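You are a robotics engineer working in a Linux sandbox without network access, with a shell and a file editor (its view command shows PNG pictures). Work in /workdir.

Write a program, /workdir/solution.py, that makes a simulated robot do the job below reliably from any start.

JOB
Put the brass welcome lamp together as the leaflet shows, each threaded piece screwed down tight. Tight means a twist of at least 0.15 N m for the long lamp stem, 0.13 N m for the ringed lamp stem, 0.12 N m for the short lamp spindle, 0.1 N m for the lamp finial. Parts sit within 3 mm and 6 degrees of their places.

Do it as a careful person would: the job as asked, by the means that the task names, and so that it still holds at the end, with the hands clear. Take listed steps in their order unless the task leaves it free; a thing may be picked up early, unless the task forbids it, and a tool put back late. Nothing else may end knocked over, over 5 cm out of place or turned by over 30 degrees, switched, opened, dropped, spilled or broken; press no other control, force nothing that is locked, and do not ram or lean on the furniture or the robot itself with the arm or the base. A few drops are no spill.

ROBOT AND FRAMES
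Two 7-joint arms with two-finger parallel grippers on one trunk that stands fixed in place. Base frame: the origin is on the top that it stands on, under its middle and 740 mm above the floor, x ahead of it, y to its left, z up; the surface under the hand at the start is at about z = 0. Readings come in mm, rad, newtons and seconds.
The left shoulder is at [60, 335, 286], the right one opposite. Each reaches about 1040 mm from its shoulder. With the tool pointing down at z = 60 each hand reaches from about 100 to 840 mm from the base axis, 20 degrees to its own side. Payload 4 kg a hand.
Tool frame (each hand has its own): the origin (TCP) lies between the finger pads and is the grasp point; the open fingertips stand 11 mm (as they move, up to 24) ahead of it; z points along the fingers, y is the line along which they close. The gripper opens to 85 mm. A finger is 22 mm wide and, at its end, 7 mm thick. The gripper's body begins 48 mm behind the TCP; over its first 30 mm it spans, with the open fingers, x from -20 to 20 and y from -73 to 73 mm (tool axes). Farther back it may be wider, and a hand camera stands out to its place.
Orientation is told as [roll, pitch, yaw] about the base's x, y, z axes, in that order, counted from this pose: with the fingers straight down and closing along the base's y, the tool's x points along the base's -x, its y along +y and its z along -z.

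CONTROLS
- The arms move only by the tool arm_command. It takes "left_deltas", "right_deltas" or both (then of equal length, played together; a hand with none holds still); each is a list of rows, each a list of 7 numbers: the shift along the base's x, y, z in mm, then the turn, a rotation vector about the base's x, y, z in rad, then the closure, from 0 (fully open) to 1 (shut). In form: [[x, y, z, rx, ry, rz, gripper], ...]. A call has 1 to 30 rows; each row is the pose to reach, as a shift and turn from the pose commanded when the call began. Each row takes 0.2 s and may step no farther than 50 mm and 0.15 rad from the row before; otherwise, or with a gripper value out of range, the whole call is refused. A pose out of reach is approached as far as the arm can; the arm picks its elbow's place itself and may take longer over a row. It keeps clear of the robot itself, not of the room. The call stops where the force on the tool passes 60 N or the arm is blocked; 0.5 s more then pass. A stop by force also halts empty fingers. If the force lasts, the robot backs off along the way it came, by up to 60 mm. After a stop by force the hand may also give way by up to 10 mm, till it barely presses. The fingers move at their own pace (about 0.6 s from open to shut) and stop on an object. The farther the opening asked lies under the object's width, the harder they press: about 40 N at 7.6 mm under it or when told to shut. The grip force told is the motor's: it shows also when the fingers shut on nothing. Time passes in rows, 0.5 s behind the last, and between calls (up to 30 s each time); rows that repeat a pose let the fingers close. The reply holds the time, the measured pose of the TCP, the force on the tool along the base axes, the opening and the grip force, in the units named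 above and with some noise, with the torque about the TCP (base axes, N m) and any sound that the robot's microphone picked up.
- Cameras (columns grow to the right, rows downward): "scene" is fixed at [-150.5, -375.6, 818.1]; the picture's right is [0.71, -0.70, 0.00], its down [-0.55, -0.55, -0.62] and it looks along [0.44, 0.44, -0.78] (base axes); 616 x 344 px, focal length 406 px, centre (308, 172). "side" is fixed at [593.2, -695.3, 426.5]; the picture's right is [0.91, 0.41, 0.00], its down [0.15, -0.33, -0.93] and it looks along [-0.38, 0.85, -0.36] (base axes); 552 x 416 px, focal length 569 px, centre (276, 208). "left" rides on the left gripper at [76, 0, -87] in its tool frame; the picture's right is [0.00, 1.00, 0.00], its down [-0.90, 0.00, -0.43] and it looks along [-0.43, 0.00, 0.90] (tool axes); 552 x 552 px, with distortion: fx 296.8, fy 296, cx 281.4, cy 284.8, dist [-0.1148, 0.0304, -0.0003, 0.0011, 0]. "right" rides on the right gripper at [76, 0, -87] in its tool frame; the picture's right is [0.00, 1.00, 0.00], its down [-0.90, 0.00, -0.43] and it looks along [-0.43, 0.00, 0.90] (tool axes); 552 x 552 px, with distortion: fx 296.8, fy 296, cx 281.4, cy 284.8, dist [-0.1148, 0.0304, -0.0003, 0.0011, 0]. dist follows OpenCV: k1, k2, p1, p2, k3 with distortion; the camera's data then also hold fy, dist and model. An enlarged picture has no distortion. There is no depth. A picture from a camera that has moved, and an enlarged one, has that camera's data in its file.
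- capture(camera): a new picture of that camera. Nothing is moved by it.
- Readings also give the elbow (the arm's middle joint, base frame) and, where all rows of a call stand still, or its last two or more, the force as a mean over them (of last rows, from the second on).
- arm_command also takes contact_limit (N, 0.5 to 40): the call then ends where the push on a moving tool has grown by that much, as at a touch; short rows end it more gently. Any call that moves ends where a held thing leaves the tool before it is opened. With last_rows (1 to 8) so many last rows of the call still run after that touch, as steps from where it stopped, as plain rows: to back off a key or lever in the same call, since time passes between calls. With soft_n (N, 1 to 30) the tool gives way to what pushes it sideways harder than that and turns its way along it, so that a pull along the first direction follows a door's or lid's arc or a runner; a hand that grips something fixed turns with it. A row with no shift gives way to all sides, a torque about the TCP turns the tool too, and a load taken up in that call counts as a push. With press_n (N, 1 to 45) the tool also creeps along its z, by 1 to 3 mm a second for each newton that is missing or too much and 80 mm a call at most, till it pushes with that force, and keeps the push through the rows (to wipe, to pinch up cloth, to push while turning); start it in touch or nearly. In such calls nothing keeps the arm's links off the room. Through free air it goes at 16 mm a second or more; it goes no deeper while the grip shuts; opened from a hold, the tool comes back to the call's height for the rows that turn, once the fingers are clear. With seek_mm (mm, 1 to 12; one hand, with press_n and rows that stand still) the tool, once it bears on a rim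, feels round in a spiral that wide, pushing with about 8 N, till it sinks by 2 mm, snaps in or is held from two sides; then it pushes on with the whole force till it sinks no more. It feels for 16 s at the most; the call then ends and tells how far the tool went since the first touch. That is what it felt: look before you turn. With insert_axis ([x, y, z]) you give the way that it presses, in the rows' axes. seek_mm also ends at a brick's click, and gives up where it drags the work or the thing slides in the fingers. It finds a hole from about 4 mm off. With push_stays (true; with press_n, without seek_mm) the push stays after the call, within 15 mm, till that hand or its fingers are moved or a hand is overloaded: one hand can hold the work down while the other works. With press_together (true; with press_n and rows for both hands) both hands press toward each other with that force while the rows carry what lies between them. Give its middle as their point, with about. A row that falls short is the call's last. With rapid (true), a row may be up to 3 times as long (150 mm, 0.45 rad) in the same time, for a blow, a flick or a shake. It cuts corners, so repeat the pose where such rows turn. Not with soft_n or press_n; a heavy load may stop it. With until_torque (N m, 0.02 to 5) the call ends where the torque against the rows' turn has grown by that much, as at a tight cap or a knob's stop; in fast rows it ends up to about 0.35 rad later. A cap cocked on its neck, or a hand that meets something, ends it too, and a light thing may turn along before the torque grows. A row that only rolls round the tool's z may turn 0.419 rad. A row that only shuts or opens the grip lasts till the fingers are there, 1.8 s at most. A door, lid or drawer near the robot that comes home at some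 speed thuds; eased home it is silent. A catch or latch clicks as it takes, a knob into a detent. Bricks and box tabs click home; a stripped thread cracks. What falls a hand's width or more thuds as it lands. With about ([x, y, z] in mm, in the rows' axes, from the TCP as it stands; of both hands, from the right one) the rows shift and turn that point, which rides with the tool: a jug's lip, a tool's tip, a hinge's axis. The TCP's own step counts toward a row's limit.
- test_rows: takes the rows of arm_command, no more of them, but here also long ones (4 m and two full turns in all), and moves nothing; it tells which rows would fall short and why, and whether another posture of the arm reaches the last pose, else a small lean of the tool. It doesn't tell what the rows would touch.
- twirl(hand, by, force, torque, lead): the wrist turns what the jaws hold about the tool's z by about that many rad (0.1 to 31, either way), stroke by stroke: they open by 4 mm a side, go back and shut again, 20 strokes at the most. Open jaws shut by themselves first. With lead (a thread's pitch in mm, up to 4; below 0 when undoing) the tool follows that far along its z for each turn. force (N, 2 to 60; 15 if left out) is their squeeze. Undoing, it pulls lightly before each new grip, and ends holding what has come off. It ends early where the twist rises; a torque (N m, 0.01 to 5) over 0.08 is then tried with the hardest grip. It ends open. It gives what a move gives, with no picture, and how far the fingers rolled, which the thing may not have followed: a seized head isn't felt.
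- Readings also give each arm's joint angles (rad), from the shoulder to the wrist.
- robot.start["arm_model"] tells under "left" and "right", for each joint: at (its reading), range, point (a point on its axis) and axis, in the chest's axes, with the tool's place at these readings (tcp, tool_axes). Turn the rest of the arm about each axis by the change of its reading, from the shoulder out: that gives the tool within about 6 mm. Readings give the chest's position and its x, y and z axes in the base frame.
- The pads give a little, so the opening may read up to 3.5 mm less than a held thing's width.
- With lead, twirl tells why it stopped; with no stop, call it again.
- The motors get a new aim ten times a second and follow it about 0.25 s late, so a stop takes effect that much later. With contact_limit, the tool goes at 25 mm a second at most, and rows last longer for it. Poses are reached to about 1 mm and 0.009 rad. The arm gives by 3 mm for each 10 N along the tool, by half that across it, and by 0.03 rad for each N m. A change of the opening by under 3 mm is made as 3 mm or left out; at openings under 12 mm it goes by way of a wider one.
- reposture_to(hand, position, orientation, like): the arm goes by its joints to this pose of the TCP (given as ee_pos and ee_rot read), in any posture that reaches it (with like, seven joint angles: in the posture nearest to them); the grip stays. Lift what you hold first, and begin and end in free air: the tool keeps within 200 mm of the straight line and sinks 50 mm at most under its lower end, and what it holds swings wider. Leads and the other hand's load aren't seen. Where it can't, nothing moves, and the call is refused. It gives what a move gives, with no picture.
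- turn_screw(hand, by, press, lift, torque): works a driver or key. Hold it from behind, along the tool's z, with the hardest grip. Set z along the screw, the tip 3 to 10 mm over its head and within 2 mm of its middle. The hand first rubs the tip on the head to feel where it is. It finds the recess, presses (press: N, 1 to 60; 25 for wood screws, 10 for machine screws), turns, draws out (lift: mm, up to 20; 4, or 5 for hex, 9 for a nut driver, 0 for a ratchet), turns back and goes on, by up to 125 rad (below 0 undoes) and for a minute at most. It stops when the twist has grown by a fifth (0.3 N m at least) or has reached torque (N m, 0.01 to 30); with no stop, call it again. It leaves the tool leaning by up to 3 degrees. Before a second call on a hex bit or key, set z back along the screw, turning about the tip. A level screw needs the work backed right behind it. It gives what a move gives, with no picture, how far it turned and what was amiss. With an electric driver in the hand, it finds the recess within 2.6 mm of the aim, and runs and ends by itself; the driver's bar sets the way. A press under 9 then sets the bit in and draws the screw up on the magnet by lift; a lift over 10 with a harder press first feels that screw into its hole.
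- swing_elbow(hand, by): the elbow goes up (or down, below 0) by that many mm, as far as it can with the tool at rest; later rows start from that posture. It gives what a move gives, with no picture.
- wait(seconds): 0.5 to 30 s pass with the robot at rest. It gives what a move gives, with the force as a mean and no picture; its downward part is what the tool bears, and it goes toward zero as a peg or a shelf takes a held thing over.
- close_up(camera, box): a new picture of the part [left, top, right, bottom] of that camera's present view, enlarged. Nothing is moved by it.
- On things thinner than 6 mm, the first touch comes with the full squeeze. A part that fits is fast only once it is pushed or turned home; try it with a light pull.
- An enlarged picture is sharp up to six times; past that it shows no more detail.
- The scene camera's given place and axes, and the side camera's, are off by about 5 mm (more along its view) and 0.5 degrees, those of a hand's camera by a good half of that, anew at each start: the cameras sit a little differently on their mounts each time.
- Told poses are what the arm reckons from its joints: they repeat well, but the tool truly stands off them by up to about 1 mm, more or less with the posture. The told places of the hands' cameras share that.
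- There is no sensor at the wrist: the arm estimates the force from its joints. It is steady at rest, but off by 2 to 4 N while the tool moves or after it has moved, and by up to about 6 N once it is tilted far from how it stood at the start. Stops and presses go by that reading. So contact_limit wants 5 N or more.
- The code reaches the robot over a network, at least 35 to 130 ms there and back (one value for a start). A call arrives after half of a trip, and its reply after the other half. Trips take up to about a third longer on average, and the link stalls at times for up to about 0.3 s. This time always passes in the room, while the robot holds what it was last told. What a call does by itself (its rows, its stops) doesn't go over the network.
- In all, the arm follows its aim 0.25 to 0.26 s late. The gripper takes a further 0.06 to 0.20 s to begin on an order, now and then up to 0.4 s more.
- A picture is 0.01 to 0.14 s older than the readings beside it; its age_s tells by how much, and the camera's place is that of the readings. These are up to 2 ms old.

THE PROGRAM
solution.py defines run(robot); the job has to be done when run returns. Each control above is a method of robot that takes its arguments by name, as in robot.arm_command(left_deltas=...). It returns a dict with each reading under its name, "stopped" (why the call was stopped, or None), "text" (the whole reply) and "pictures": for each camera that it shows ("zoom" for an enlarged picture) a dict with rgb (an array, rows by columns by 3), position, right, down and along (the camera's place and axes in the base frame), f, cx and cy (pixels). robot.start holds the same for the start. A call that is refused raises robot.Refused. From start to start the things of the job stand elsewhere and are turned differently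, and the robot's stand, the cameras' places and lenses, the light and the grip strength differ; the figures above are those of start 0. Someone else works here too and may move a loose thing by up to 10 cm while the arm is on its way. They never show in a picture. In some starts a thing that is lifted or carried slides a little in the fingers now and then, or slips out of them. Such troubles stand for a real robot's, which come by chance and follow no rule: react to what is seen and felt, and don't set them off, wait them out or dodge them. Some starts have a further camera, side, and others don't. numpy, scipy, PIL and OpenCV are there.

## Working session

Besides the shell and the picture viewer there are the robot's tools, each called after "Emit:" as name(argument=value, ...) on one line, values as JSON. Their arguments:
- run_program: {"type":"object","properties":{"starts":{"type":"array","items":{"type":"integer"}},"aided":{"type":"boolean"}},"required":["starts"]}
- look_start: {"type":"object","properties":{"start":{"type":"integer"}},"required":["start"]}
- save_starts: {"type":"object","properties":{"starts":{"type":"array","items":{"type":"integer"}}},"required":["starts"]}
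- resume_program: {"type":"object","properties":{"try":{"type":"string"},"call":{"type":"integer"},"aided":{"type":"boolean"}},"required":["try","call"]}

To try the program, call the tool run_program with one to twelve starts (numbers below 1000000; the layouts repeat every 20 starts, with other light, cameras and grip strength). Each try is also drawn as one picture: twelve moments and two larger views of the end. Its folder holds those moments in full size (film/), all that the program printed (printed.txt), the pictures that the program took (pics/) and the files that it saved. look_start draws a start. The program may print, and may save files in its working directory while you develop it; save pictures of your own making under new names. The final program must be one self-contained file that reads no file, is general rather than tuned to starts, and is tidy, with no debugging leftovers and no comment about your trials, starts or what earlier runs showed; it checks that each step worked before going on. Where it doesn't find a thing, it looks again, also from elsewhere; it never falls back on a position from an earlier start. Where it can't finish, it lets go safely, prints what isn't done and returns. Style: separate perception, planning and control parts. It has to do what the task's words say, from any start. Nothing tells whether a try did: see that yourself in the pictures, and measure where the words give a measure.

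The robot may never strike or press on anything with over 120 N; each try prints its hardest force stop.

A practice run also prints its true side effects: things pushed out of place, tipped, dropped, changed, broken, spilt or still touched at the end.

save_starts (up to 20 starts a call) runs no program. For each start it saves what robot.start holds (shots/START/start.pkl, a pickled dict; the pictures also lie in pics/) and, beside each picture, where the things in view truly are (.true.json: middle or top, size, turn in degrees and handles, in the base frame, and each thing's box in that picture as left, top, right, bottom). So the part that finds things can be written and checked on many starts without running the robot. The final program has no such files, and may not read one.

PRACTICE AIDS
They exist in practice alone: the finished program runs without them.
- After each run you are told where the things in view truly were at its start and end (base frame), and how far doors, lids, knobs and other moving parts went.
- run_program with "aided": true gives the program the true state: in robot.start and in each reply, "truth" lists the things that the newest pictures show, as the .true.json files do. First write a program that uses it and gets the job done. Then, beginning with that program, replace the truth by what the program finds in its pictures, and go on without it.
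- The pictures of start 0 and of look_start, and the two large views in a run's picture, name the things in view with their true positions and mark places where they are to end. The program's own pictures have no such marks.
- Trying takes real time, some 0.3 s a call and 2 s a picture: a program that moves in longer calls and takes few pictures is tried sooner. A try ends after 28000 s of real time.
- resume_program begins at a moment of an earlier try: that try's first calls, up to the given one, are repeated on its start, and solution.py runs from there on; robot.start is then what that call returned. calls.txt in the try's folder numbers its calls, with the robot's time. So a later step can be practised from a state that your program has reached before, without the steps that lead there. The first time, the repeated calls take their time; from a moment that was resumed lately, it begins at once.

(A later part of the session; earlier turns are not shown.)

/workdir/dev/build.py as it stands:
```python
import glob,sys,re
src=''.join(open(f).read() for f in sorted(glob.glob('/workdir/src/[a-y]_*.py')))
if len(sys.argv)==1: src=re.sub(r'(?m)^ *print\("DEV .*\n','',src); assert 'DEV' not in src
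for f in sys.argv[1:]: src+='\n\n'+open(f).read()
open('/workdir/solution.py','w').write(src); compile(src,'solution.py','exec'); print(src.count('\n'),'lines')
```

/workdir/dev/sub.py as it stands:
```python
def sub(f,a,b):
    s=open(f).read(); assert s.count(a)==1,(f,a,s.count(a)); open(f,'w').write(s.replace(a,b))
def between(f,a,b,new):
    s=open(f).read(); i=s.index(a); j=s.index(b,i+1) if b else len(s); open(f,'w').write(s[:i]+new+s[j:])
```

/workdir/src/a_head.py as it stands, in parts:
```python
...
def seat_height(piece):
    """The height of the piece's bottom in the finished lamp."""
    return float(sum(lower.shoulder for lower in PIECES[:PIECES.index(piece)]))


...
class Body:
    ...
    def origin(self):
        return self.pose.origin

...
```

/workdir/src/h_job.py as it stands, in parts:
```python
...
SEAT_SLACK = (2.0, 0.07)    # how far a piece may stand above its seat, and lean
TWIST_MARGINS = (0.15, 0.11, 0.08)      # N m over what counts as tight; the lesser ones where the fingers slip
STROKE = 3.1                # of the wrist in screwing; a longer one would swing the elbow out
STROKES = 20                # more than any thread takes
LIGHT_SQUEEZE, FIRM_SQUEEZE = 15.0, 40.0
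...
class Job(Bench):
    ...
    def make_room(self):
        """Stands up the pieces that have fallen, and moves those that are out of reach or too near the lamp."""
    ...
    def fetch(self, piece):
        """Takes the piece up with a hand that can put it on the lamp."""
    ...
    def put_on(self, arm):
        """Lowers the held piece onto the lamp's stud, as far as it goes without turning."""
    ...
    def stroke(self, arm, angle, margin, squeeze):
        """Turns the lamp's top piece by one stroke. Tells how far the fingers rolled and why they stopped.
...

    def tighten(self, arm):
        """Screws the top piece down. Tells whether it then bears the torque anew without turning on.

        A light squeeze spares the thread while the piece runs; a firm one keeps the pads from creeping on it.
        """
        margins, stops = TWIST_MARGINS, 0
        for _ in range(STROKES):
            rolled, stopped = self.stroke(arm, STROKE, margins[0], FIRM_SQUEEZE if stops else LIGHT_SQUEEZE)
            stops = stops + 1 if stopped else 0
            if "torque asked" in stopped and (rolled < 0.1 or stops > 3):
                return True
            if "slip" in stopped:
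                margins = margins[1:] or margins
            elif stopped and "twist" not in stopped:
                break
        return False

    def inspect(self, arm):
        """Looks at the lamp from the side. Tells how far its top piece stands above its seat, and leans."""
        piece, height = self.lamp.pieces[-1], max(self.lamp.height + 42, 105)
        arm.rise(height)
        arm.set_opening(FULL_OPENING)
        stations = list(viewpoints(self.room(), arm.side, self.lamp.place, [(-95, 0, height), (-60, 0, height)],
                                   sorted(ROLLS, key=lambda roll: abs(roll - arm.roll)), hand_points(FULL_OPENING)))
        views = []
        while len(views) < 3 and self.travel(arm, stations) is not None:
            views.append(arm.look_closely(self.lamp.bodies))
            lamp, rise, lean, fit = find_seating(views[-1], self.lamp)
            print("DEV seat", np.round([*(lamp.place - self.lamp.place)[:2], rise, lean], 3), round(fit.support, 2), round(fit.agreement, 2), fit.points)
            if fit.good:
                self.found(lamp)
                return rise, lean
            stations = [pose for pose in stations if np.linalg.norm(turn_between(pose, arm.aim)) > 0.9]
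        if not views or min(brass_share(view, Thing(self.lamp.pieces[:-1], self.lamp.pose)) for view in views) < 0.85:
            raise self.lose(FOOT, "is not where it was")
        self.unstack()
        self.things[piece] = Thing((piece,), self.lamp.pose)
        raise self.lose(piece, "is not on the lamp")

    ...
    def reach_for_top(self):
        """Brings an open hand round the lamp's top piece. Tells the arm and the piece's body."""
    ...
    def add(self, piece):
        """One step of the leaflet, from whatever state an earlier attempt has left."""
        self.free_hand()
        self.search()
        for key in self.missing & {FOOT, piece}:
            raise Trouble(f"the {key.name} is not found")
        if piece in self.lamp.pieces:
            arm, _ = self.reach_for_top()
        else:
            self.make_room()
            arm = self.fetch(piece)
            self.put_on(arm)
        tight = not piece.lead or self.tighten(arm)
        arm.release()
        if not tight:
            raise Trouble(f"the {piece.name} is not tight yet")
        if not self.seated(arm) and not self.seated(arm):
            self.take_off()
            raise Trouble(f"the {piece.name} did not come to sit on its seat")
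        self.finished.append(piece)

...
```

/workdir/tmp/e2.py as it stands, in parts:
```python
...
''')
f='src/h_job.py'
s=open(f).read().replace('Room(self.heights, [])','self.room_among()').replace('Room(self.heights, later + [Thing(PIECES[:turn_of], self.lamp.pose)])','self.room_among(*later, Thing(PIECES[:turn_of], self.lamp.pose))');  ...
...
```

```bash
cd /workdir && cat > tmp/e.py <<'E'
import sys; sys.path.insert(0,'dev')
from sub import *
f='src/h_job.py'
between(f,'    def tighten(','    def inspect(','''    def tighten(self, arm, body):
        """Screws the top piece down from where it is. Tells whether it then bears the torque anew without turning on.

        A light squeeze spares the thread while the piece runs; a firm one keeps the pads from creeping on it.
        Where they slip all the same, the piece is as tight as they can make it, and less is asked of them next.
        """
        turns = (body.origin[2] - seat_height(body.piece) + SEAT_SLACK[0]) / body.piece.lead
        for _ in range(math.ceil(2 * math.pi * turns / STROKE)):
            if self.stroke(arm, STROKE, TWIST_MARGINS[0], LIGHT_SQUEEZE)[1]:
                break
        times_borne = 0
        for margin in TWIST_MARGINS:
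            rolled, stopped = self.stroke(arm, STROKE, margin, FIRM_SQUEEZE)
            if "torque asked" in stopped:
                times_borne += 1
                if rolled < 0.1 or times_borne > 2:
                    return True
            elif stopped and "twist" not in stopped and "slip" not in stopped:
                break
        return False

''')
sub(f,'''TWIST_MARGINS = (0.15, 0.11, 0.08)      # N m over what counts as tight; the lesser ones where the fingers slip
''','''TWIST_MARGINS = (0.15, 0.15, 0.11, 0.11, 0.08, 0.08)    # N m over what counts as tight, stroke by stroke
''')
sub(f,'''            arm, _ = self.reach_for_top()
        else:
            self.make_room()
            arm = self.fetch(piece)
            self.put_on(arm)
        tight = not piece.lead or self.tighten(arm)
''','''            arm, body = self.reach_for_top()
        else:
            self.make_room()
            arm = self.fetch(piece)
            self.put_on(arm)
            body = arm.load
        tight = not piece.lead or self.tighten(arm, body)
''')
E
python3 tmp/e.py; grep -h "DEV twirl" runs/0[12]*/printed.txt runs/030*/printed.txt | sed -E 's/DEV twirl [0-9.]+ //; s/ \[.*//' | sort | uniq -c; for s in 73 75 77; do grep -B9 -A2 "was out of reach" runs/030_start$s/printed.txt | cut -c1-170; echo; done
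```

```text
   2023 None
      1 it has come off its thread and is still held
      1 it turns too hard, or the strokes slip, at about 0.23 N m
      1 it turns too hard, or the strokes slip, at about 0.25 N m
    923 the twist at the wrist rose to the torque asked for
DEV twirl 0.035 the twist at the wrist rose to the torque asked for [ 0.2  0.2 30.2] [-0.003  0.001  0.   ] 3.76 [-0.546  0.304] 36.3
DEV seat [ 0.064 -0.264  0.107  0.003] 1.0 1.0 50
[941 v85] add short lamp spindle DONE
[955 v85] swing False right lean 0.00 q [1.32, 0.76, -0.41, 0.35, 0.31, 2.05, 0.59]
[965 v86] spot small lamp collar [335.38, 60.17]  z 0.44 sup 1.00/1.00
[971 v87] spot small lamp collar [335.37, 60.41]  z 0.63 sup 1.00/1.00
[974 v87] pick_up left small lamp collar roll 3.13 tilt 0.0 held [-0.31, 0.02, 24.6] w 35.3 F 26.4
DEV hold [ 0.007  0.273 -0.527 -0.001  0.    -0.005] 0.98 [ 0.007  0.254 -0.562 -0.002  0.001 -0.005] 0.98
[982 v88] put_down done
Setback: the small lamp collar was out of reach
[995 v89] spot small lamp collar [379.94, 20.6]  z 0.36 sup 0.98/0.98
[1000 v90] spot small lamp collar [380.17, 20.58]  z 0.21 sup 1.00/1.00

DEV depth small lamp collar [-0.21 -0.34  0.41] [-1.8, -0.2, 1.2] True
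DEV seat [ 0.498 -0.048  0.19   0.005] 1.0 1.0 82
[930 v77] add small lamp collar DONE
[961 v77] swing True left lean 0.00 q [-0.3, -0.18, 0.0, 1.72, 0.0, 1.6, 0.0]
[968 v78] spot lamp finial [374.55, -182.36]  z 0.19 sup 0.90/0.90
[974 v79] spot lamp finial [374.66, -182.28]  z 0.22 sup 0.98/0.98
[977 v79] pick_up right lamp finial roll 3.23 tilt 0.0 held [-0.22, 0.04, 28.1] w 23.1 F 30.0
DEV hold [-0.056  0.227 -0.141 -0.002 -0.001  0.006] 0.97 [-0.456  0.203  0.276 -0.004  0.006  0.008] 0.97
[985 v80] put_down done
Setback: the lamp finial was out of reach
[995 v80] swing True right lean 0.00 q [-0.27, -0.18, 0.03, 1.72, 0.0, 1.6, -0.0]
[1002 v81] spot lamp finial [380.25, -120.81]  z 0.32 sup 0.95/0.95

DEV depth lamp drip dish [-0.22 -0.13  0.23] [-0.2, 0.5, 2.0] True
DEV seat [-0.488 -0.214 -0.048  0.003] 1.0 1.0 91
[223 v48] add lamp drip dish DONE
[248 v48] swing True right lean 0.00 q [-0.3, -0.18, 0.0, 1.72, 0.0, 1.6, 0.0]
[254 v49] spot long lamp stem [370.39, 232.63]  z 0.12 sup 0.98/0.98
[261 v50] spot long lamp stem [370.32, 232.03]  z -0.16 sup 1.00/1.00
[267 v50] pick_up left long lamp stem roll 3.19 tilt 0.0 held [0.25, -0.06, 42.0] w 29.6 F 31.6
DEV hold [0.025 0.309 0.015 0.001 0.001 0.001] 0.99 [-0.383  0.291  0.368  0.002  0.009 -0.001] 0.99
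[276 v51] put_down done
Setback: the long lamp stem was out of reach
[285 v51] swing True left lean 0.00 q [-0.26, -0.18, 0.03, 1.72, 0.0, 1.6, -0.0]
[292 v52] spot long lamp stem [401.5, 180.44]  z 0.04 sup 0.98/0.98
```

```bash
cd /workdir && python3 - <<'E'
import sys; sys.path.insert(0,'dev')
from sub import *
sub('src/h_job.py','''elif stopped and "twist" not in stopped and "slip" not in stopped:''','''elif stopped and "slip" not in stopped:''')
E
python3 dev/build.py dev/hooks.py; grep -h "pick_up" runs/0[23]*/printed.txt | awk '{print $NF}' | sort -n | sed -n '1p;10p;50p'; for d in runs/02[0-5]_* runs/030_*; do f=$(grep -h "pick_up" $d/printed.txt | awk '{s+=$NF;n++} END{if(n) printf "%.1f", s/n}'); echo "$f $d"; done | sort -n | grep "^[0-9]" | head -8
```

```text
2037 lines
1.98]
20.5
23.7
20.6 runs/022_start33
20.8 runs/020_start33
20.8 runs/030_start76
21.7 runs/030_start81
23.8 runs/023_start22
24.6 runs/022_start54
25.8 runs/023_start23
26.7 runs/020_start37
```

Emit:
run_program(starts=[76,81,33,63], aided=true)

```text
start 76: the program ran to its end; ended at 1410 s after 531 calls; force stops 0; side effects: none; picture: runs/031_start76/film.png
truly, at the start (base frame, mm): lamp foot middle [362.0, 303.0, 30.0], turned 154.0 degrees; lamp drip dish middle [63.0, 159.0, 8.0], turned 111.0 degrees; wide lamp collar middle [386.0, 49.0, 6.0], turned -70.0 degrees; lamp oil bowl middle [319.0, -149.0, 12.0], turned -60.0 degrees; small lamp collar middle [119.0, -12.0, 6.0], turned -175.0 degrees; long lamp stem middle [195.0, 114.0, 40.0], turned -83.0 degrees; ringed lamp stem middle [277.0, 104.0, 40.0], turned 79.0 degrees; short lamp spindle middle [337.0, 427.0, 25.0], turned -83.0 degrees; lamp finial middle [323.0, 62.0, 24.0],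 turned -175.0 degrees; lamp leaflet middle [585.0, 167.0, 133.0], turned -92.0 degrees; bell push module middle [310.0, -340.0, 17.0], turned -90.0 degrees
truly, at the end (base frame, mm): lamp foot middle [362.0, 303.0, 30.0], turned 147.0 degrees; lamp drip dish middle [362.0, 302.0, 43.0], turned 125.0 degrees; wide lamp collar middle [362.0, 303.0, 116.0], turned -53.0 degrees; lamp oil bowl middle [360.0, 298.0, 181.0], turned -15.0 degrees; small lamp collar middle [361.0, 302.0, 227.0], turned -149.0 degrees; long lamp stem middle [362.0, 303.0, 91.0], turned -56.0 degrees; ringed lamp stem middle [362.0, 303.0, 162.0], turned 96.0 degrees; short lamp spindle middle [362.0, 303.0, 217.0], turned 83.0 degrees; lamp finial middle [362.0, 303.0, 256.0], turned -179.0 degrees; pilot light module middle [310.0, -410.0, 16.0], turned -90.0 degrees; bell push module middle [310.0, -340.0, 17.0], turned -90.0 degrees; switch module middle [220.0, -410.0, 17.0], turned -90.0 degrees; fuse holder module middle [310.0, -480.0, 18.0], turned -90.0 degrees; switch module middle [220.0, -340.0, 17.0], turned -90.0 degrees; switch module middle [220.0, -480.0, 17.0], turned -90.0 degrees; cover frame middle [405.0, -410.0, 4.0], turned -90.0 degrees
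                                                                                                                                                                                                                                                                                                                                                                                                                                                                                                                                                                                                                                                                                                                                                                                                                                                                                                                                                                                                                                                                                                                                                                                                                                                                                                                                                                                                                                                                                                                                                                                                                                                                                                                                                                                                                                                                                                                                                                                                                                                                                                                                                                                                                                                                                                                                                                                                                                                                                                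                                                            .
END 1409.9 lamp finial elbows 560 357

start 81: the program ran to its end; ended at 1497 s after 628 calls; force stops 0; side effects: none; picture: runs/031_start81/film.png
truly, at the start (base frame, mm): lamp foot middle [259.0, 182.0, 30.0], turned 30.0 degrees; lamp drip dish middle [226.0, 362.0, 8.0], turned -52.0 degrees; wide lamp collar middle [336.0, -13.0, 6.0], turned 101.0 degrees; lamp oil bowl middle [282.0, -186.0, 12.0], turned -59.0 degrees; small lamp collar middle [393.0, 185.0, 6.0], turned 62.0 degrees; long lamp stem middle [430.0, -156.0, 40.0], turned -144.0 degrees; ringed lamp stem middle [377.0, 255.0, 40.0], turned 31.0 degrees; short lamp spindle middle [417.0, 12.0, 25.0], turned -106.0 degrees; lamp finial middle [471.0, 281.0, 24.0], turned 34.0 degrees; lamp leaflet middle [647.0, 47.0, 133.0], turned -86.0 degrees
truly, at the end (base frame, mm): lamp foot middle [260.0, 183.0, 30.0], turned 29.0 degrees; lamp drip dish middle [260.0, 182.0, 43.0], turned -104.0 degrees; wide lamp collar middle [260.0, 182.0, 116.0], turned 122.0 degrees; lamp oil bowl middle [255.0, 181.0, 181.0], turned -72.0 degrees; small lamp collar middle [260.0, 182.0, 227.0], turned 48.0 degrees; long lamp stem middle [260.0, 183.0, 91.0], turned -140.0 degrees; ringed lamp stem middle [260.0, 183.0, 162.0], turned -17.0 degrees; short lamp spindle middle [260.0, 183.0, 217.0], turned -5.0 degrees; lamp finial middle [260.0, 183.0, 256.0], turned -43.0 degrees; switch module middle [270.0, -360.0, 17.0], turned -90.0 degrees; switch module middle [270.0, -430.0, 17.0], turned -90.0 degrees; pilot light module middle [360.0, -360.0, 16.0], turned -90.0 degrees; switch module middle [270.0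, -290.0, 17.0], turned -90.0 degrees; fuse holder module middle [360.0, -430.0, 18.0], turned -90.0 degrees; bell push module middle [360.0, -290.0, 17.0], turned -90.0 degrees; cover frame middle [455.0, -360.0, 4.0], turned -90.0 degrees
                                                                                                                                                                                                                                                                                                                                                                                                                                                                                                                                                                                                                                                                                                                                                                                                                                                                                                                                                                                                                                                                                                                                                                                                                                                                                                                                                                                                                                                                                                                                                                                                                                                                                                                                                                                                                                                                                                                                                                                                                                                                                                                                                                                                                                               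                                                                                                                                                                                                                                                                                                             .
END 1497.0 lamp finial elbows 395 358

start 33: the program ran to its end; ended at 1357 s after 560 calls; force stops 0; side effects: none; picture: runs/031_start33/film.png
truly, at the start (base frame, mm): lamp foot middle [204.0, 141.0, 30.0], turned -100.0 degrees; lamp drip dish middle [89.0, -159.0, 8.0], turned -155.0 degrees; wide lamp collar middle [190.0, -242.0, 6.0], turned 21.0 degrees; lamp oil bowl middle [389.0, -176.0, 12.0], turned 86.0 degrees; small lamp collar middle [336.0, 60.0, 6.0], turned 55.0 degrees; long lamp stem middle [423.0, 27.0, 40.0], turned 24.0 degrees; ringed lamp stem middle [256.0, 38.0, 40.0], turned -145.0 degrees; short lamp spindle middle [91.0, 86.0, 25.0], turned -109.0 degrees; lamp finial middle [235.0, -65.0, 24.0], turned 176.0 degrees; lamp leaflet middle [449.0, 204.0, 133.0], turned -46.0 degrees; bell push module middle [530.0, -304.0, 17.0], turned -45.0 degrees; switch module middle [467.0, -368.0, 17.0], turned -45.0 degrees; pilot light module middle [580.0, -354.0, 16.0], turned -45.0 degrees; cover frame middle [647.0, -286.0, 4.0], turned -45.0 degrees; switch module middle [516.0, -417.0, 17.0], turned -45.0 degrees; fuse holder module middle [629.0, -403.0, 18.0], turned -45.0 degrees
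truly, at the end (base frame, mm): lamp foot middle [204.0, 141.0, 30.0], turned -99.0 degrees; lamp drip dish middle [204.0, 141.0, 43.0], turned -141.0 degrees; wide lamp collar middle [204.0, 141.0, 116.0], turned 110.0 degrees; lamp oil bowl middle [208.0, 143.0, 181.0], turned 125.0 degrees; small lamp collar middle [203.0, 140.0, 227.0], turned 88.0 degrees; long lamp stem middle [204.0, 141.0, 91.0], turned 20.0 degrees; ringed lamp stem middle [204.0, 141.0, 162.0], turned -170.0 degrees; short lamp spindle middle [204.0, 141.0, 217.0], turned 122.0 degrees; lamp finial middle [204.0, 141.0, 256.0], turned 156.0 degrees; lamp leaflet middle [449.0, 204.0, 133.0], turned -46.0 degrees; switch module middle [467.0, -368.0, 17.0], turned -45.0 degrees; switch module middle [516.0, -417.0, 17.0], turned -45.0 degrees
                                                                                                                                                                                                                                                                                                                                                                                                                                                                                                                                                                                                                                                                                                                                                                                                                                                                                                                                                                                                                                                                                                                                                                                                                                                                                                                                                                                                                                                                                                                                                                                                                              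                                                                                                                                                                                                                                                                                                                                                                                                                                                                                                                                                                                                                                                                                                                                                                                                                                                                                                                              .
END 1356.6 lamp finial elbows 413 355

start 63: the program ran to its end; ended at 1119 s after 421 calls; force stops 0; side effects: none; picture: runs/031_start63/film.png
truly, at the start (base frame, mm): lamp foot middle [269.0, -48.0, 30.0], turned 47.0 degrees; lamp drip dish middle [159.0, 153.0, 8.0], turned 134.0 degrees; wide lamp collar middle [400.0, -85.0, 6.0], turned -32.0 degrees; lamp oil bowl middle [399.0, -361.0, 12.0], turned 101.0 degrees; small lamp collar middle [457.0, 107.0, 6.0], turned -59.0 degrees; long lamp stem middle [438.0, -210.0, 40.0], turned -23.0 degrees; ringed lamp stem middle [410.0, 25.0, 40.0], turned 117.0 degrees; short lamp spindle middle [496.0, -1.0, 25.0], turned 83.0 degrees; lamp finial middle [472.0, -70.0, 24.0], turned -93.0 degrees; lamp leaflet middle [654.0, -92.0, 133.0], turned -91.0 degrees
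truly, at the end (base frame, mm): lamp foot middle [269.0, -48.0, 30.0], turned 44.0 degrees; lamp drip dish middle [269.0, -48.0, 43.0], turned 106.0 degrees; wide lamp collar middle [269.0, -48.0, 116.0], turned 8.0 degrees; lamp oil bowl middle [271.0, -44.0, 181.0], turned 153.0 degrees; small lamp collar middle [269.0, -48.0, 227.0], turned -51.0 degrees; long lamp stem middle [269.0, -48.0, 91.0], turned -8.0 degrees; ringed lamp stem middle [269.0, -48.0, 162.0], turned 105.0 degrees; short lamp spindle middle [269.0, -48.0, 217.0], turned -30.0 degrees; lamp finial middle [269.0, -48.0, 256.0], turned -126.0 degrees; switch module middle [270.0, -490.0, 17.0], turned -90.0 degrees; bell push module middle [360.0, -490.0, 17.0], turned -90.0 degrees; switch module middle [270.0, -560.0, 17.0], turned -90.0 degrees; pilot light module middle [360.0, -560.0, 16.0], turned -90.0 degrees; switch module middle [270.0, -630.0, 17.0], turned -90.0 degrees
                                                                                                                                                                                                                                                                                                                                                                                                                                                                                                                                                                                                                                                                                                                                                                                                                                                                                                                                                                                                                                                                                                                                                                                                                                                                                                                                                                                                                                                                                    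                                                                                                                                                                                                                                                                                                                                                                                                                                                                                                                                                                                                                                                                                                                                                                                                                                                                                                                                                                                                                                                                        .
END 1118.5 lamp finial elbows 356 361
```

```bash
cd /workdir; for s in 76 81 33 63; do echo == $s; grep -E "twirl|Setback|DONE" runs/031_start$s/printed.txt | sed -E 's/DEV twirl //; s/the twist at the wrist rose to the torque asked for/ASKED/; s/\] \[.*//; s/\[ *[-0-9.]+ +[-0-9.]+ +/z/; s/^\[.*add //' | awk '{ if ($2=="None") {n++} else { if(n) printf "%d free; ", n; n=0; printf "%s; ", $0; if (/DONE/) print ""} }' | grep -v "^[a-z ]*DONE"; done
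```

```text
== 76
Setback: the lamp drip dish is not where it was; lamp drip dish DONE; 
6 free; 2.059 ASKED z41.1; 1 free; 0.279 ASKED z41.1; 0.035 ASKED z41.1; long lamp stem DONE; 
6 free; 2.059 ASKED z41.3; 0.017 ASKED z40.9; ringed lamp stem DONE; 
17 free; 0.192 ASKED z26.8; 0.192 ASKED z26.5; 0.297 ASKED z26. ; short lamp spindle DONE; 
12 free; 2.461 ASKED z28. ; 2 free; 0.384 ASKED z26.7; 0.367 ASKED z26.3; 0.297 ASKED z26. ; lamp finial DONE; 
== 81
6 free; 2.059 ASKED z42.1; 0.035 ASKED z42.3; long lamp stem DONE; 
Setback: the wide lamp collar has slipped out of the hand; wide lamp collar DONE; 
6 free; 2.059 ASKED z41.7; 0.506 ASKED z41.4; 0.035 ASKED z41.1; ringed lamp stem DONE; 
Setback: the short lamp spindle has slipped out of the hand; 12 free; 2.409 ASKED z28.4; 1.449 ASKED z27.9; 1 free; 0.035 ASKED z27.2; short lamp spindle DONE; 
12 free; 2.461 ASKED z27.2; 2 free; 0.035 ASKED z26.7; lamp finial DONE; 
== 33
6 free; 2.042 ASKED z42.2; 0.017 ASKED z42.7; long lamp stem DONE; 
6 free; 2.042 ASKED z40.9; 0.017 ASKED z41.1; ringed lamp stem DONE; 
13 free; 0.192 ASKED z27.6; 0.192 ASKED z27.5; 1 free; 0.192 ASKED z26.6; 0.035 ASKED z27. ; short lamp spindle DONE; 
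Setback: the small lamp collar was out of reach; small lamp collar DONE; 
12 free; 2.461 ASKED z28.5; 0.035 ASKED z28.4; lamp finial DONE; 
== 63
6 free; 2.042 ASKED z43.2; 0.0 ASKED z44.1; long lamp stem DONE; 
6 free; 2.059 ASKED z41.5; 0.017 ASKED z41.4; ringed lamp stem DONE; 
12 free; 2.461 ASKED z26.9; 0.297 ASKED z26.7; 0.297 ASKED z26.7; 0.297 ASKED z26.6; short lamp spindle DONE; 
12 free; 2.443 ASKED z27.8; 0.017 ASKED z27.8; lamp finial DONE; 
```

```bash
cd /workdir && python3 - <<'E'
import sys; sys.path.insert(0,'dev')
from sub import *
sub('src/h_job.py','TWIST_MARGINS = (0.15, 0.15, 0.11, 0.11, 0.08, 0.08)    # N m','TWIST_MARGINS = (0.15, 0.15, 0.11, 0.08, 0.08, 0.05, 0.05)      # N m')
E
awk '/FORCED/{p=1} p' runs/029_start6/printed.txt | grep -v "swing\|DEV perched\|ELBOW" | cut -c1-200 | head -50
```

```text
FORCED DROP long lamp stem lamp gap 24
Setback: the long lamp stem has slipped out of the hand
[143 v44] look_around strays [[38.0, 84.0]]
[163 v45] study [38.0, 84.0, 10.0] -> missing ['long lamp stem']
[171 v47] look_around strays [[37.0, 83.0]]
[177 v50] look_around strays [[455.0, -395.0], [33.0, 70.0]]
[180 v52] look_around strays [[456.0, -384.0], [37.0, 85.0]]
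[182 v54] look_around strays [[39.0, 86.0]]
[184 v56] look_around strays [[38.0, 83.0]]
[198 v58] look_around strays [[37.0, 81.0]]
[200 v61] look_around strays [[38.0, 82.0]]
[203 v63] look_around strays [[448.0, -386.0], [40.0, 84.0]]
[205 v66] look_around strays [[452.0, -417.0], [35.0, 67.0]]
[247 v72] study [452.0, -417.0, 10.0] -> missing ['long lamp stem']
[265 v74] look_around strays [[39.0, 82.0]]
[270 v78] look_around strays [[436.0, -386.0], [38.0, 76.0]]
[304 v87] calibrate left [1.86, -0.05, -2.7]
[360 v96] look_around strays [[43.0, 92.0]]
[365 v98] look_around strays [[458.0, -463.0], [358.0, -392.0], [40.0, 92.0]]
[405 v104] study [458.0, -463.0, 10.0] -> missing ['long lamp stem']
[410 v106] look_around strays [[477.0, -398.0], [462.0, -509.0]]
[444 v111] study [462.0, -509.0, 10.0] -> missing ['long lamp stem']
[449 v114] look_around strays [[457.0, -383.0], [344.0, -409.0], [35.0, 85.0]]
[460 v116] look_around strays [[40.0, 82.0]]
[468 v121] look_around strays [[37.0, 84.0]]
[471 v125] look_around strays [[442.0, -382.0], [39.0, 86.0]]
[514 v131] study [442.0, -382.0, 10.0] -> missing ['long lamp stem']
[531 v133] look_around strays [[41.0, 84.0]]
[534 v135] look_around strays [[42.0, 87.0]]
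[539 v138] look_around strays [[452.0, -391.0], [40.0, 87.0]]
[544 v140] look_around strays [[39.0, 116.0]]
[562 v141] study [39.0, 116.0, 10.0] -> missing ['long lamp stem']
[571 v143] look_around strays [[40.0, 84.0]]
[575 v145] look_around strays [[40.0, 83.0]]
[586 v147] look_around strays [[444.0, -386.0], [40.0, 84.0]]
[589 v149] look_around strays [[40.0, 83.0]]
[594 v151] look_around strays [[38.0, 83.0]]
[604 v157] look_around strays [[432.0, -457.0], [361.0, -385.0], [35.0, 67.0]]
[609 v160] look_around strays [[457.0, -454.0], [53.0, 111.0]]
[636 v166] search FELL long lamp stem truth [41.0, 75.0, 15.0] [32.0, 32.0, 80.0] mine MISSING
.                                                                                                                                                                                                       
END 636.3 lamp drip dish elbows 379 439
```

```bash
cd /workdir && cat dev/lying.py dev/drops.py; cat dev/mc.py
```

```text
# ---- development: tips pieces over at random places and has the program stand them up again
import random
def _joints(job): 
    a = job.active
    return f"q {_r(a.read('joint angles'), 2)} elbow {_r(a.read('elbow'), 0)}"
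_wrap("relocate", lambda s, o, *a: f"{o} " + (_joints(s) if s.active else ""))
_g0 = Arm.grip
def _g1(self, body):
    ok = _g0(self, body)
    if "relocate" in DEV["tag"]: print("   GRIP lean", round(self.pose.lean, 2), "tilt", round(math.asin(np.clip(self.held.pose.axes[0, 2], -1, 1)), 2) if ok else None, _r(self.pose.origin, 0), _joints(DEV["job"]))
    return ok
Arm.grip = _g1
_l0 = Arm.let_go
def _l1(self):
    if self.held: print("   PUT lean", round(self.pose.lean, 2), "piece", round(self.load.pose.lean, 2), _r(self.load.origin), _joints(DEV["job"]))
    _l0(self)
Arm.let_go = _l1
def _run(robot):
    job = Job(robot)
    job.get_ready(); job.search(True)
    rng = random.Random(int(robot.start["left_ee_pos"][0] * 10) + SEED)
    for piece in (LONG_STEM, FINIAL, RINGED_STEM, SPINDLE):
        def tip():
            job.free_hand(); job.search(); job.make_room()
            arm = job.fetch(piece)
            room = job.room()
            for _ in range(200):
                place = np.array([rng.uniform(200, 520), rng.uniform(-330, 330), 0])
                if room.clearance(place[None]) < 50: continue
                roll = math.pi + rng.uniform(-2.3, 2.3)
                pose = tool_pose(arm.side, place + 70 * UP, roll, 0.7)
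                if reach_margin(arm.side, pose) > 0 and comfortable(arm.side, pose) and room.clearance(pose.apply(hand_points(60, arm.held))) > 10 and job.travel(arm, [pose]) is not None: break
            arm.move(arm.aim.shifted((2 - arm.load.rings()[..., 2].min()) * UP))
            load = arm.load
            job.note_fall(load); arm.held = None; arm.set_opening(70); arm.move(arm.aim.shifted(-60 * arm.aim.axes[:, 2]))
            job.park()
        def mend():
            job.free_hand(); job.search()
            if piece in job.missing: raise Trouble("not found")
            t = job.things[piece]; print("LIES", piece.name, _r(t.place, 0), _r(t.pose.axes[:, 2], 2))
            job.make_room()
            if not job.things[piece].upright: raise job.lose(piece, "cannot be stood up")
            job.missing.add(piece); job.search()
            if piece in job.missing or not job.things[piece].upright: raise Trouble("not standing after all")
        global ATTEMPTS
        ATTEMPTS = 3
        print("RESULT", piece.name, job.persist(tip) and job.persist(mend))
    job.persist(job.withdraw)
SEED = 0
# ---- development: opens the fingers at a random moment of each piece's first carry
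import random
_cmd, _grip = Arm._command, Arm.grip
DEV["dropped"] = set()
def _fgrip(self, body):
    ok = _grip(self, body)
    DEV["fuse"] = None
    if ok and "fetch" in DEV["tag"] and "relocate" not in DEV["tag"] and body.piece not in DEV["dropped"]:
        DEV["dropped"].add(body.piece)
        DEV["fuse"] = random.Random(int(body.origin[0] * 1000)).randint(6, 38)
    return ok
def _fcommand(self, poses, **options):
    if self.held and self.closure == 1 and DEV.get("fuse") is not None and not options:
        n = DEV["fuse"]
        if n < len(poses):
            DEV["fuse"] = None
            rows = self._rows((poses + [poses[-1]] * 3)[:min(n + 3, 30)])
            for r in rows[n:]: r[6] = 1 - (self.held.piece.grip_width + 8) / 85
            key = f"{self.side}_deltas"
            self._note(self.robot.arm_command(**{key: rows}))
            self._note(self.robot.arm_command(**{key: [[0, 0, 0, 0, 0, 0, 1]] * 3}))
            load, self.held = self.load, None
            print("FORCED DROP", load.piece.name, _r(load.origin, 0), "lamp gap", round(gap(load.origin, DEV["job"].lamp.place)))
            DEV["fell"] = load.piece
            raise Drop(load)
        DEV["fuse"] -= len(poses)
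    return _cmd(self, poses, **options)
Arm._command, Arm.grip = _fcommand, _fgrip
def _told(s, o, *a):
    piece = DEV.pop("fell", None)
    if piece:
        t = DEV["truth"].get(piece.name, {})
        mine = s.things.get(piece)
        return f"FELL {piece.name} truth {t.get('centre')} {t.get('size')} mine " + ("MISSING" if piece in s.missing else "ON LAMP" if mine is None else f"{_r(mine.top.pose.apply(piece.height / 2 * UP))} axis {_r(mine.pose.axes[:, 2], 2)}")
_wrap("search", _told)
for _n in ("fetch", "relocate"): _wrap(_n)
ATTEMPTS = 6
import sys; sys.path.insert(0,'dev')
from d import *
import glob,math,multiprocessing as mp,os
runs=[r.split('/')[1] for r in sorted(glob.glob('runs/022_*')+glob.glob('runs/025_start67'))]
def case(seed):
    rng=np.random.default_rng(seed); run=runs[seed%len(runs)]
    j,D=offjob(run)
    k=int(rng.choice(KS)); piece=S.PIECES[k]
    d=next(d for d in D['views'] if d['things'] and d['things'].get('lamp foot',(0,))[0]==k and not d['missing'])
    j.things={P[n]:thing(d,n) for n in d['things']}; j.missing=set(); j.things.pop(piece,None)
    for _ in range(200):
        a=rng.uniform(0,6.283); r=rng.uniform(*RR); b=rng.uniform(0,6.283)
        ax=S.turn(math.pi/2*S.heading(b)) if piece.lead else np.eye(3)
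        t=S.Thing((piece,),S.Pose(-(S.piece_rings(piece)@ax[2]).min()*S.UP,ax))
        mid=t.pose.apply(piece.height/2*S.UP); t=t.moved([*(j.lamp.place+r*S.heading(a)-mid)[:2],0,0,0,0])
        pts=t.top.rings().reshape(-1,3)
        if all(np.linalg.norm(pts[:,:2]-o.place[:2],axis=1).min()>o.pieces[0].radius and S.gap(mid+t.place-t.place,o.place)>0 for o in j.things.values()) and j.room_among().clearance(pts*[1,1,0])>-4: break
    j.things[piece]=t
    if os.environ.get('WHY'): return j,piece,t
    log=[]
    def pick_up(p,grasps):
        if not grasps: return False
        g=grasps[0]; body=j.things[p].top; pose=g.pose(body); j.active=j.arms[g.side]
        j.active.held=S.Body(p,pose.inverse()@body.pose); j.active.load=body; j.active.move=lambda g:None; del j.things[p]; log.append(f'{p.name[:5]}{S.tilt_of(j.active.held):.1f}'+'L'*int(abs(j.active.held.pose.axes[1,2])>.7)); return g
    def put_down(arm,places,over=S.carrying_pose):
        if not places: raise S.Trouble('nowhere')
        pl,roll=places[0]; pose=over(arm.side,arm.held,pl,roll); th=S.Thing((arm.held.piece,),pose@arm.held.pose)
        j.found(th if th.pose.lean>1 else th.standing(th.place)); arm.held=None
    j.pick_up,j.put_down,j.search=pick_up,put_down,lambda:None
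    t0=time.time()
    try:
        for _ in range(2):
            j.make_room(); th=j.things[piece]
            ok=th.upright and any(S.ranked_grasps(j.room(piece),s,th.top) for s in j.builders())
            if ok: break
    except S.Trouble as e: ok=False; log.append(str(e))
    out=float(t.pose.axes[:,2]@S.heading(a))
    return seed,run,k,round(r),round(out,2),bool(ok),log,round(time.time()-t0,1),np.round(t.top.waist[:2]).tolist()
KS=[int(x) for x in sys.argv[2].split(',')] if len(sys.argv)>2 else [2,4,6,8]; RR=(65,150)
if __name__=='__main__':
    os.environ['OMP_NUM_THREADS']='1'; cv2.setNumThreads(1)
    with mp.Pool(os.cpu_count()) as p: res=p.map(case,eval(sys.argv[1]),1)
    pickle.dump(res,open('tmp/mc.pkl','wb'))
    for k in KS:
        rr=[r for r in res if r[2]==k]; print(S.PIECES[k].name,sum(r[5] for r in rr),'/',len(rr),'max t',max(r[7] for r in rr),'aside',sum(len(r[6])>1 for r in rr),'fails',sorted((r[3],r[4],r[0]) for r in rr if not r[5])[-14:])
```

```bash
cd /workdir && ls && wc -l src/*.py && grep -n "def study" -A45 src/g_bench.py | head -120
```

```text
clean_1030.py
clean_1500.py
dev
pics
runs
shots
solution.py
src
src_bak_0615
src_bak_0915
src_bak_1030
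src_bak_1500
start0
tmp
  254 src/a_head.py
  256 src/b_see.py
  239 src/c_scene.py
  403 src/d_plan.py
  201 src/f_arm.py
  249 src/g_bench.py
  357 src/h_job.py
 1959 total
197:    def study(self, place):
198-        """Looks from several sides at brass that doesn't stand like a piece, to see if one has fallen there."""
199-        views = self.circle(Body(FOOT, Pose(at_height(place, 0))), [(76, 0, 130), (10, 0, 130)])
200-        thing = len(views) > 1 and identify([view.without(self.known) for view in views], place, self.lost_pieces)
201-        if thing:
202-            thing = thing.readings()[0]
203-            self.found(thing.standing() if thing.upright else thing)
204-
205:    def study_vessels(self):
206-        """Looks from several sides into the lamp's bowl and dish, to see if a piece has fallen into them."""
207-        for vessel in [] if FOOT in self.missing or self.laden else self.lamp.bodies[::-1]:
208-            if self.missing and vessel.piece in (DISH, BOWL):
209-                height = max(self.lamp.height + 45, 150)
210-                views = [view.into(self.lamp, vessel.origin[2])
211-                         for view in self.circle(vessel, [(-30, 0, height), (-90, 0, height)])]
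212-                thing = len(views) > 1 and find_perched(views, vessel, self.lost_pieces)
213-                if thing:
214-                    self.found(thing)
215-
216-    def scan(self, side, position):
217-        """Looks down from a position and maps the table. Tells the places of brass that it doesn't recognise."""
218-        pose = tool_pose(side, position, math.pi - bearing(side, position))
219-        clear = reach_margin(side, pose) > 0 and self.room().clearance(pose.apply(hand_points(FULL_OPENING)), side) > 20
220-        if not clear or self.travel(self.use(side), [pose]) is None:
221-            return []
222-        wide, strays = self.look_around(self.active)
223-        self.heights = np.minimum(self.heights, free_heights(wide, self.known))
224-        self.parking[side] = outermost_parking(self.room_among(), side)
225-        return strays
226-
227-    def survey(self):
228-        """Maps the whole table, and notes the pieces that stand on it."""
229-        for side, (x, y) in product(SIDES, SURVEY):
230-            self.scan(side, (x, SIDES[side] * y, TOP_HEIGHT))
231-
232-    def search(self):
233-        """Looks until all missing things are found: where they were lost, in the lamp, then all over the table."""
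234-        sides = sorted(SIDES, key=lambda side: self.arms[side] is not self.active)[:1 if self.laden else 2]
235-        lost = [thing.place for key, thing in self.things.items() if key in self.missing]
236-        near = [(side, at_height(place - back * heading(bearing(side, place)), 320))
237-                for side, place, back in product(sides, lost[:3], (30, -50))]
238-        far = [(side, (x, SIDES[side] * y, TOP_HEIGHT))
239-               for spots, order in ((SURVEY, sides), (FURTHER_SURVEY, sides[::-1])) for side in order for x, y in spots]
240-        studied = []
241-        for lookouts in (near, far):
242-            for side, position in lookouts:
243-                strays = self.scan(side, position) if self.missing else []
244-                for place in sorted(strays, key=lambda place: min((gap(place, old) for old in lost), default=0)):
245-                    mapped = self.room_among().clearance(at_height(place, 0)[None]) > 4
246-                    if self.missing and mapped and not self.laden and all(gap(place, old) > 25 for old in studied):
247-                        studied.append(place)
248-                        self.study(place)
249-            self.study_vessels()
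```

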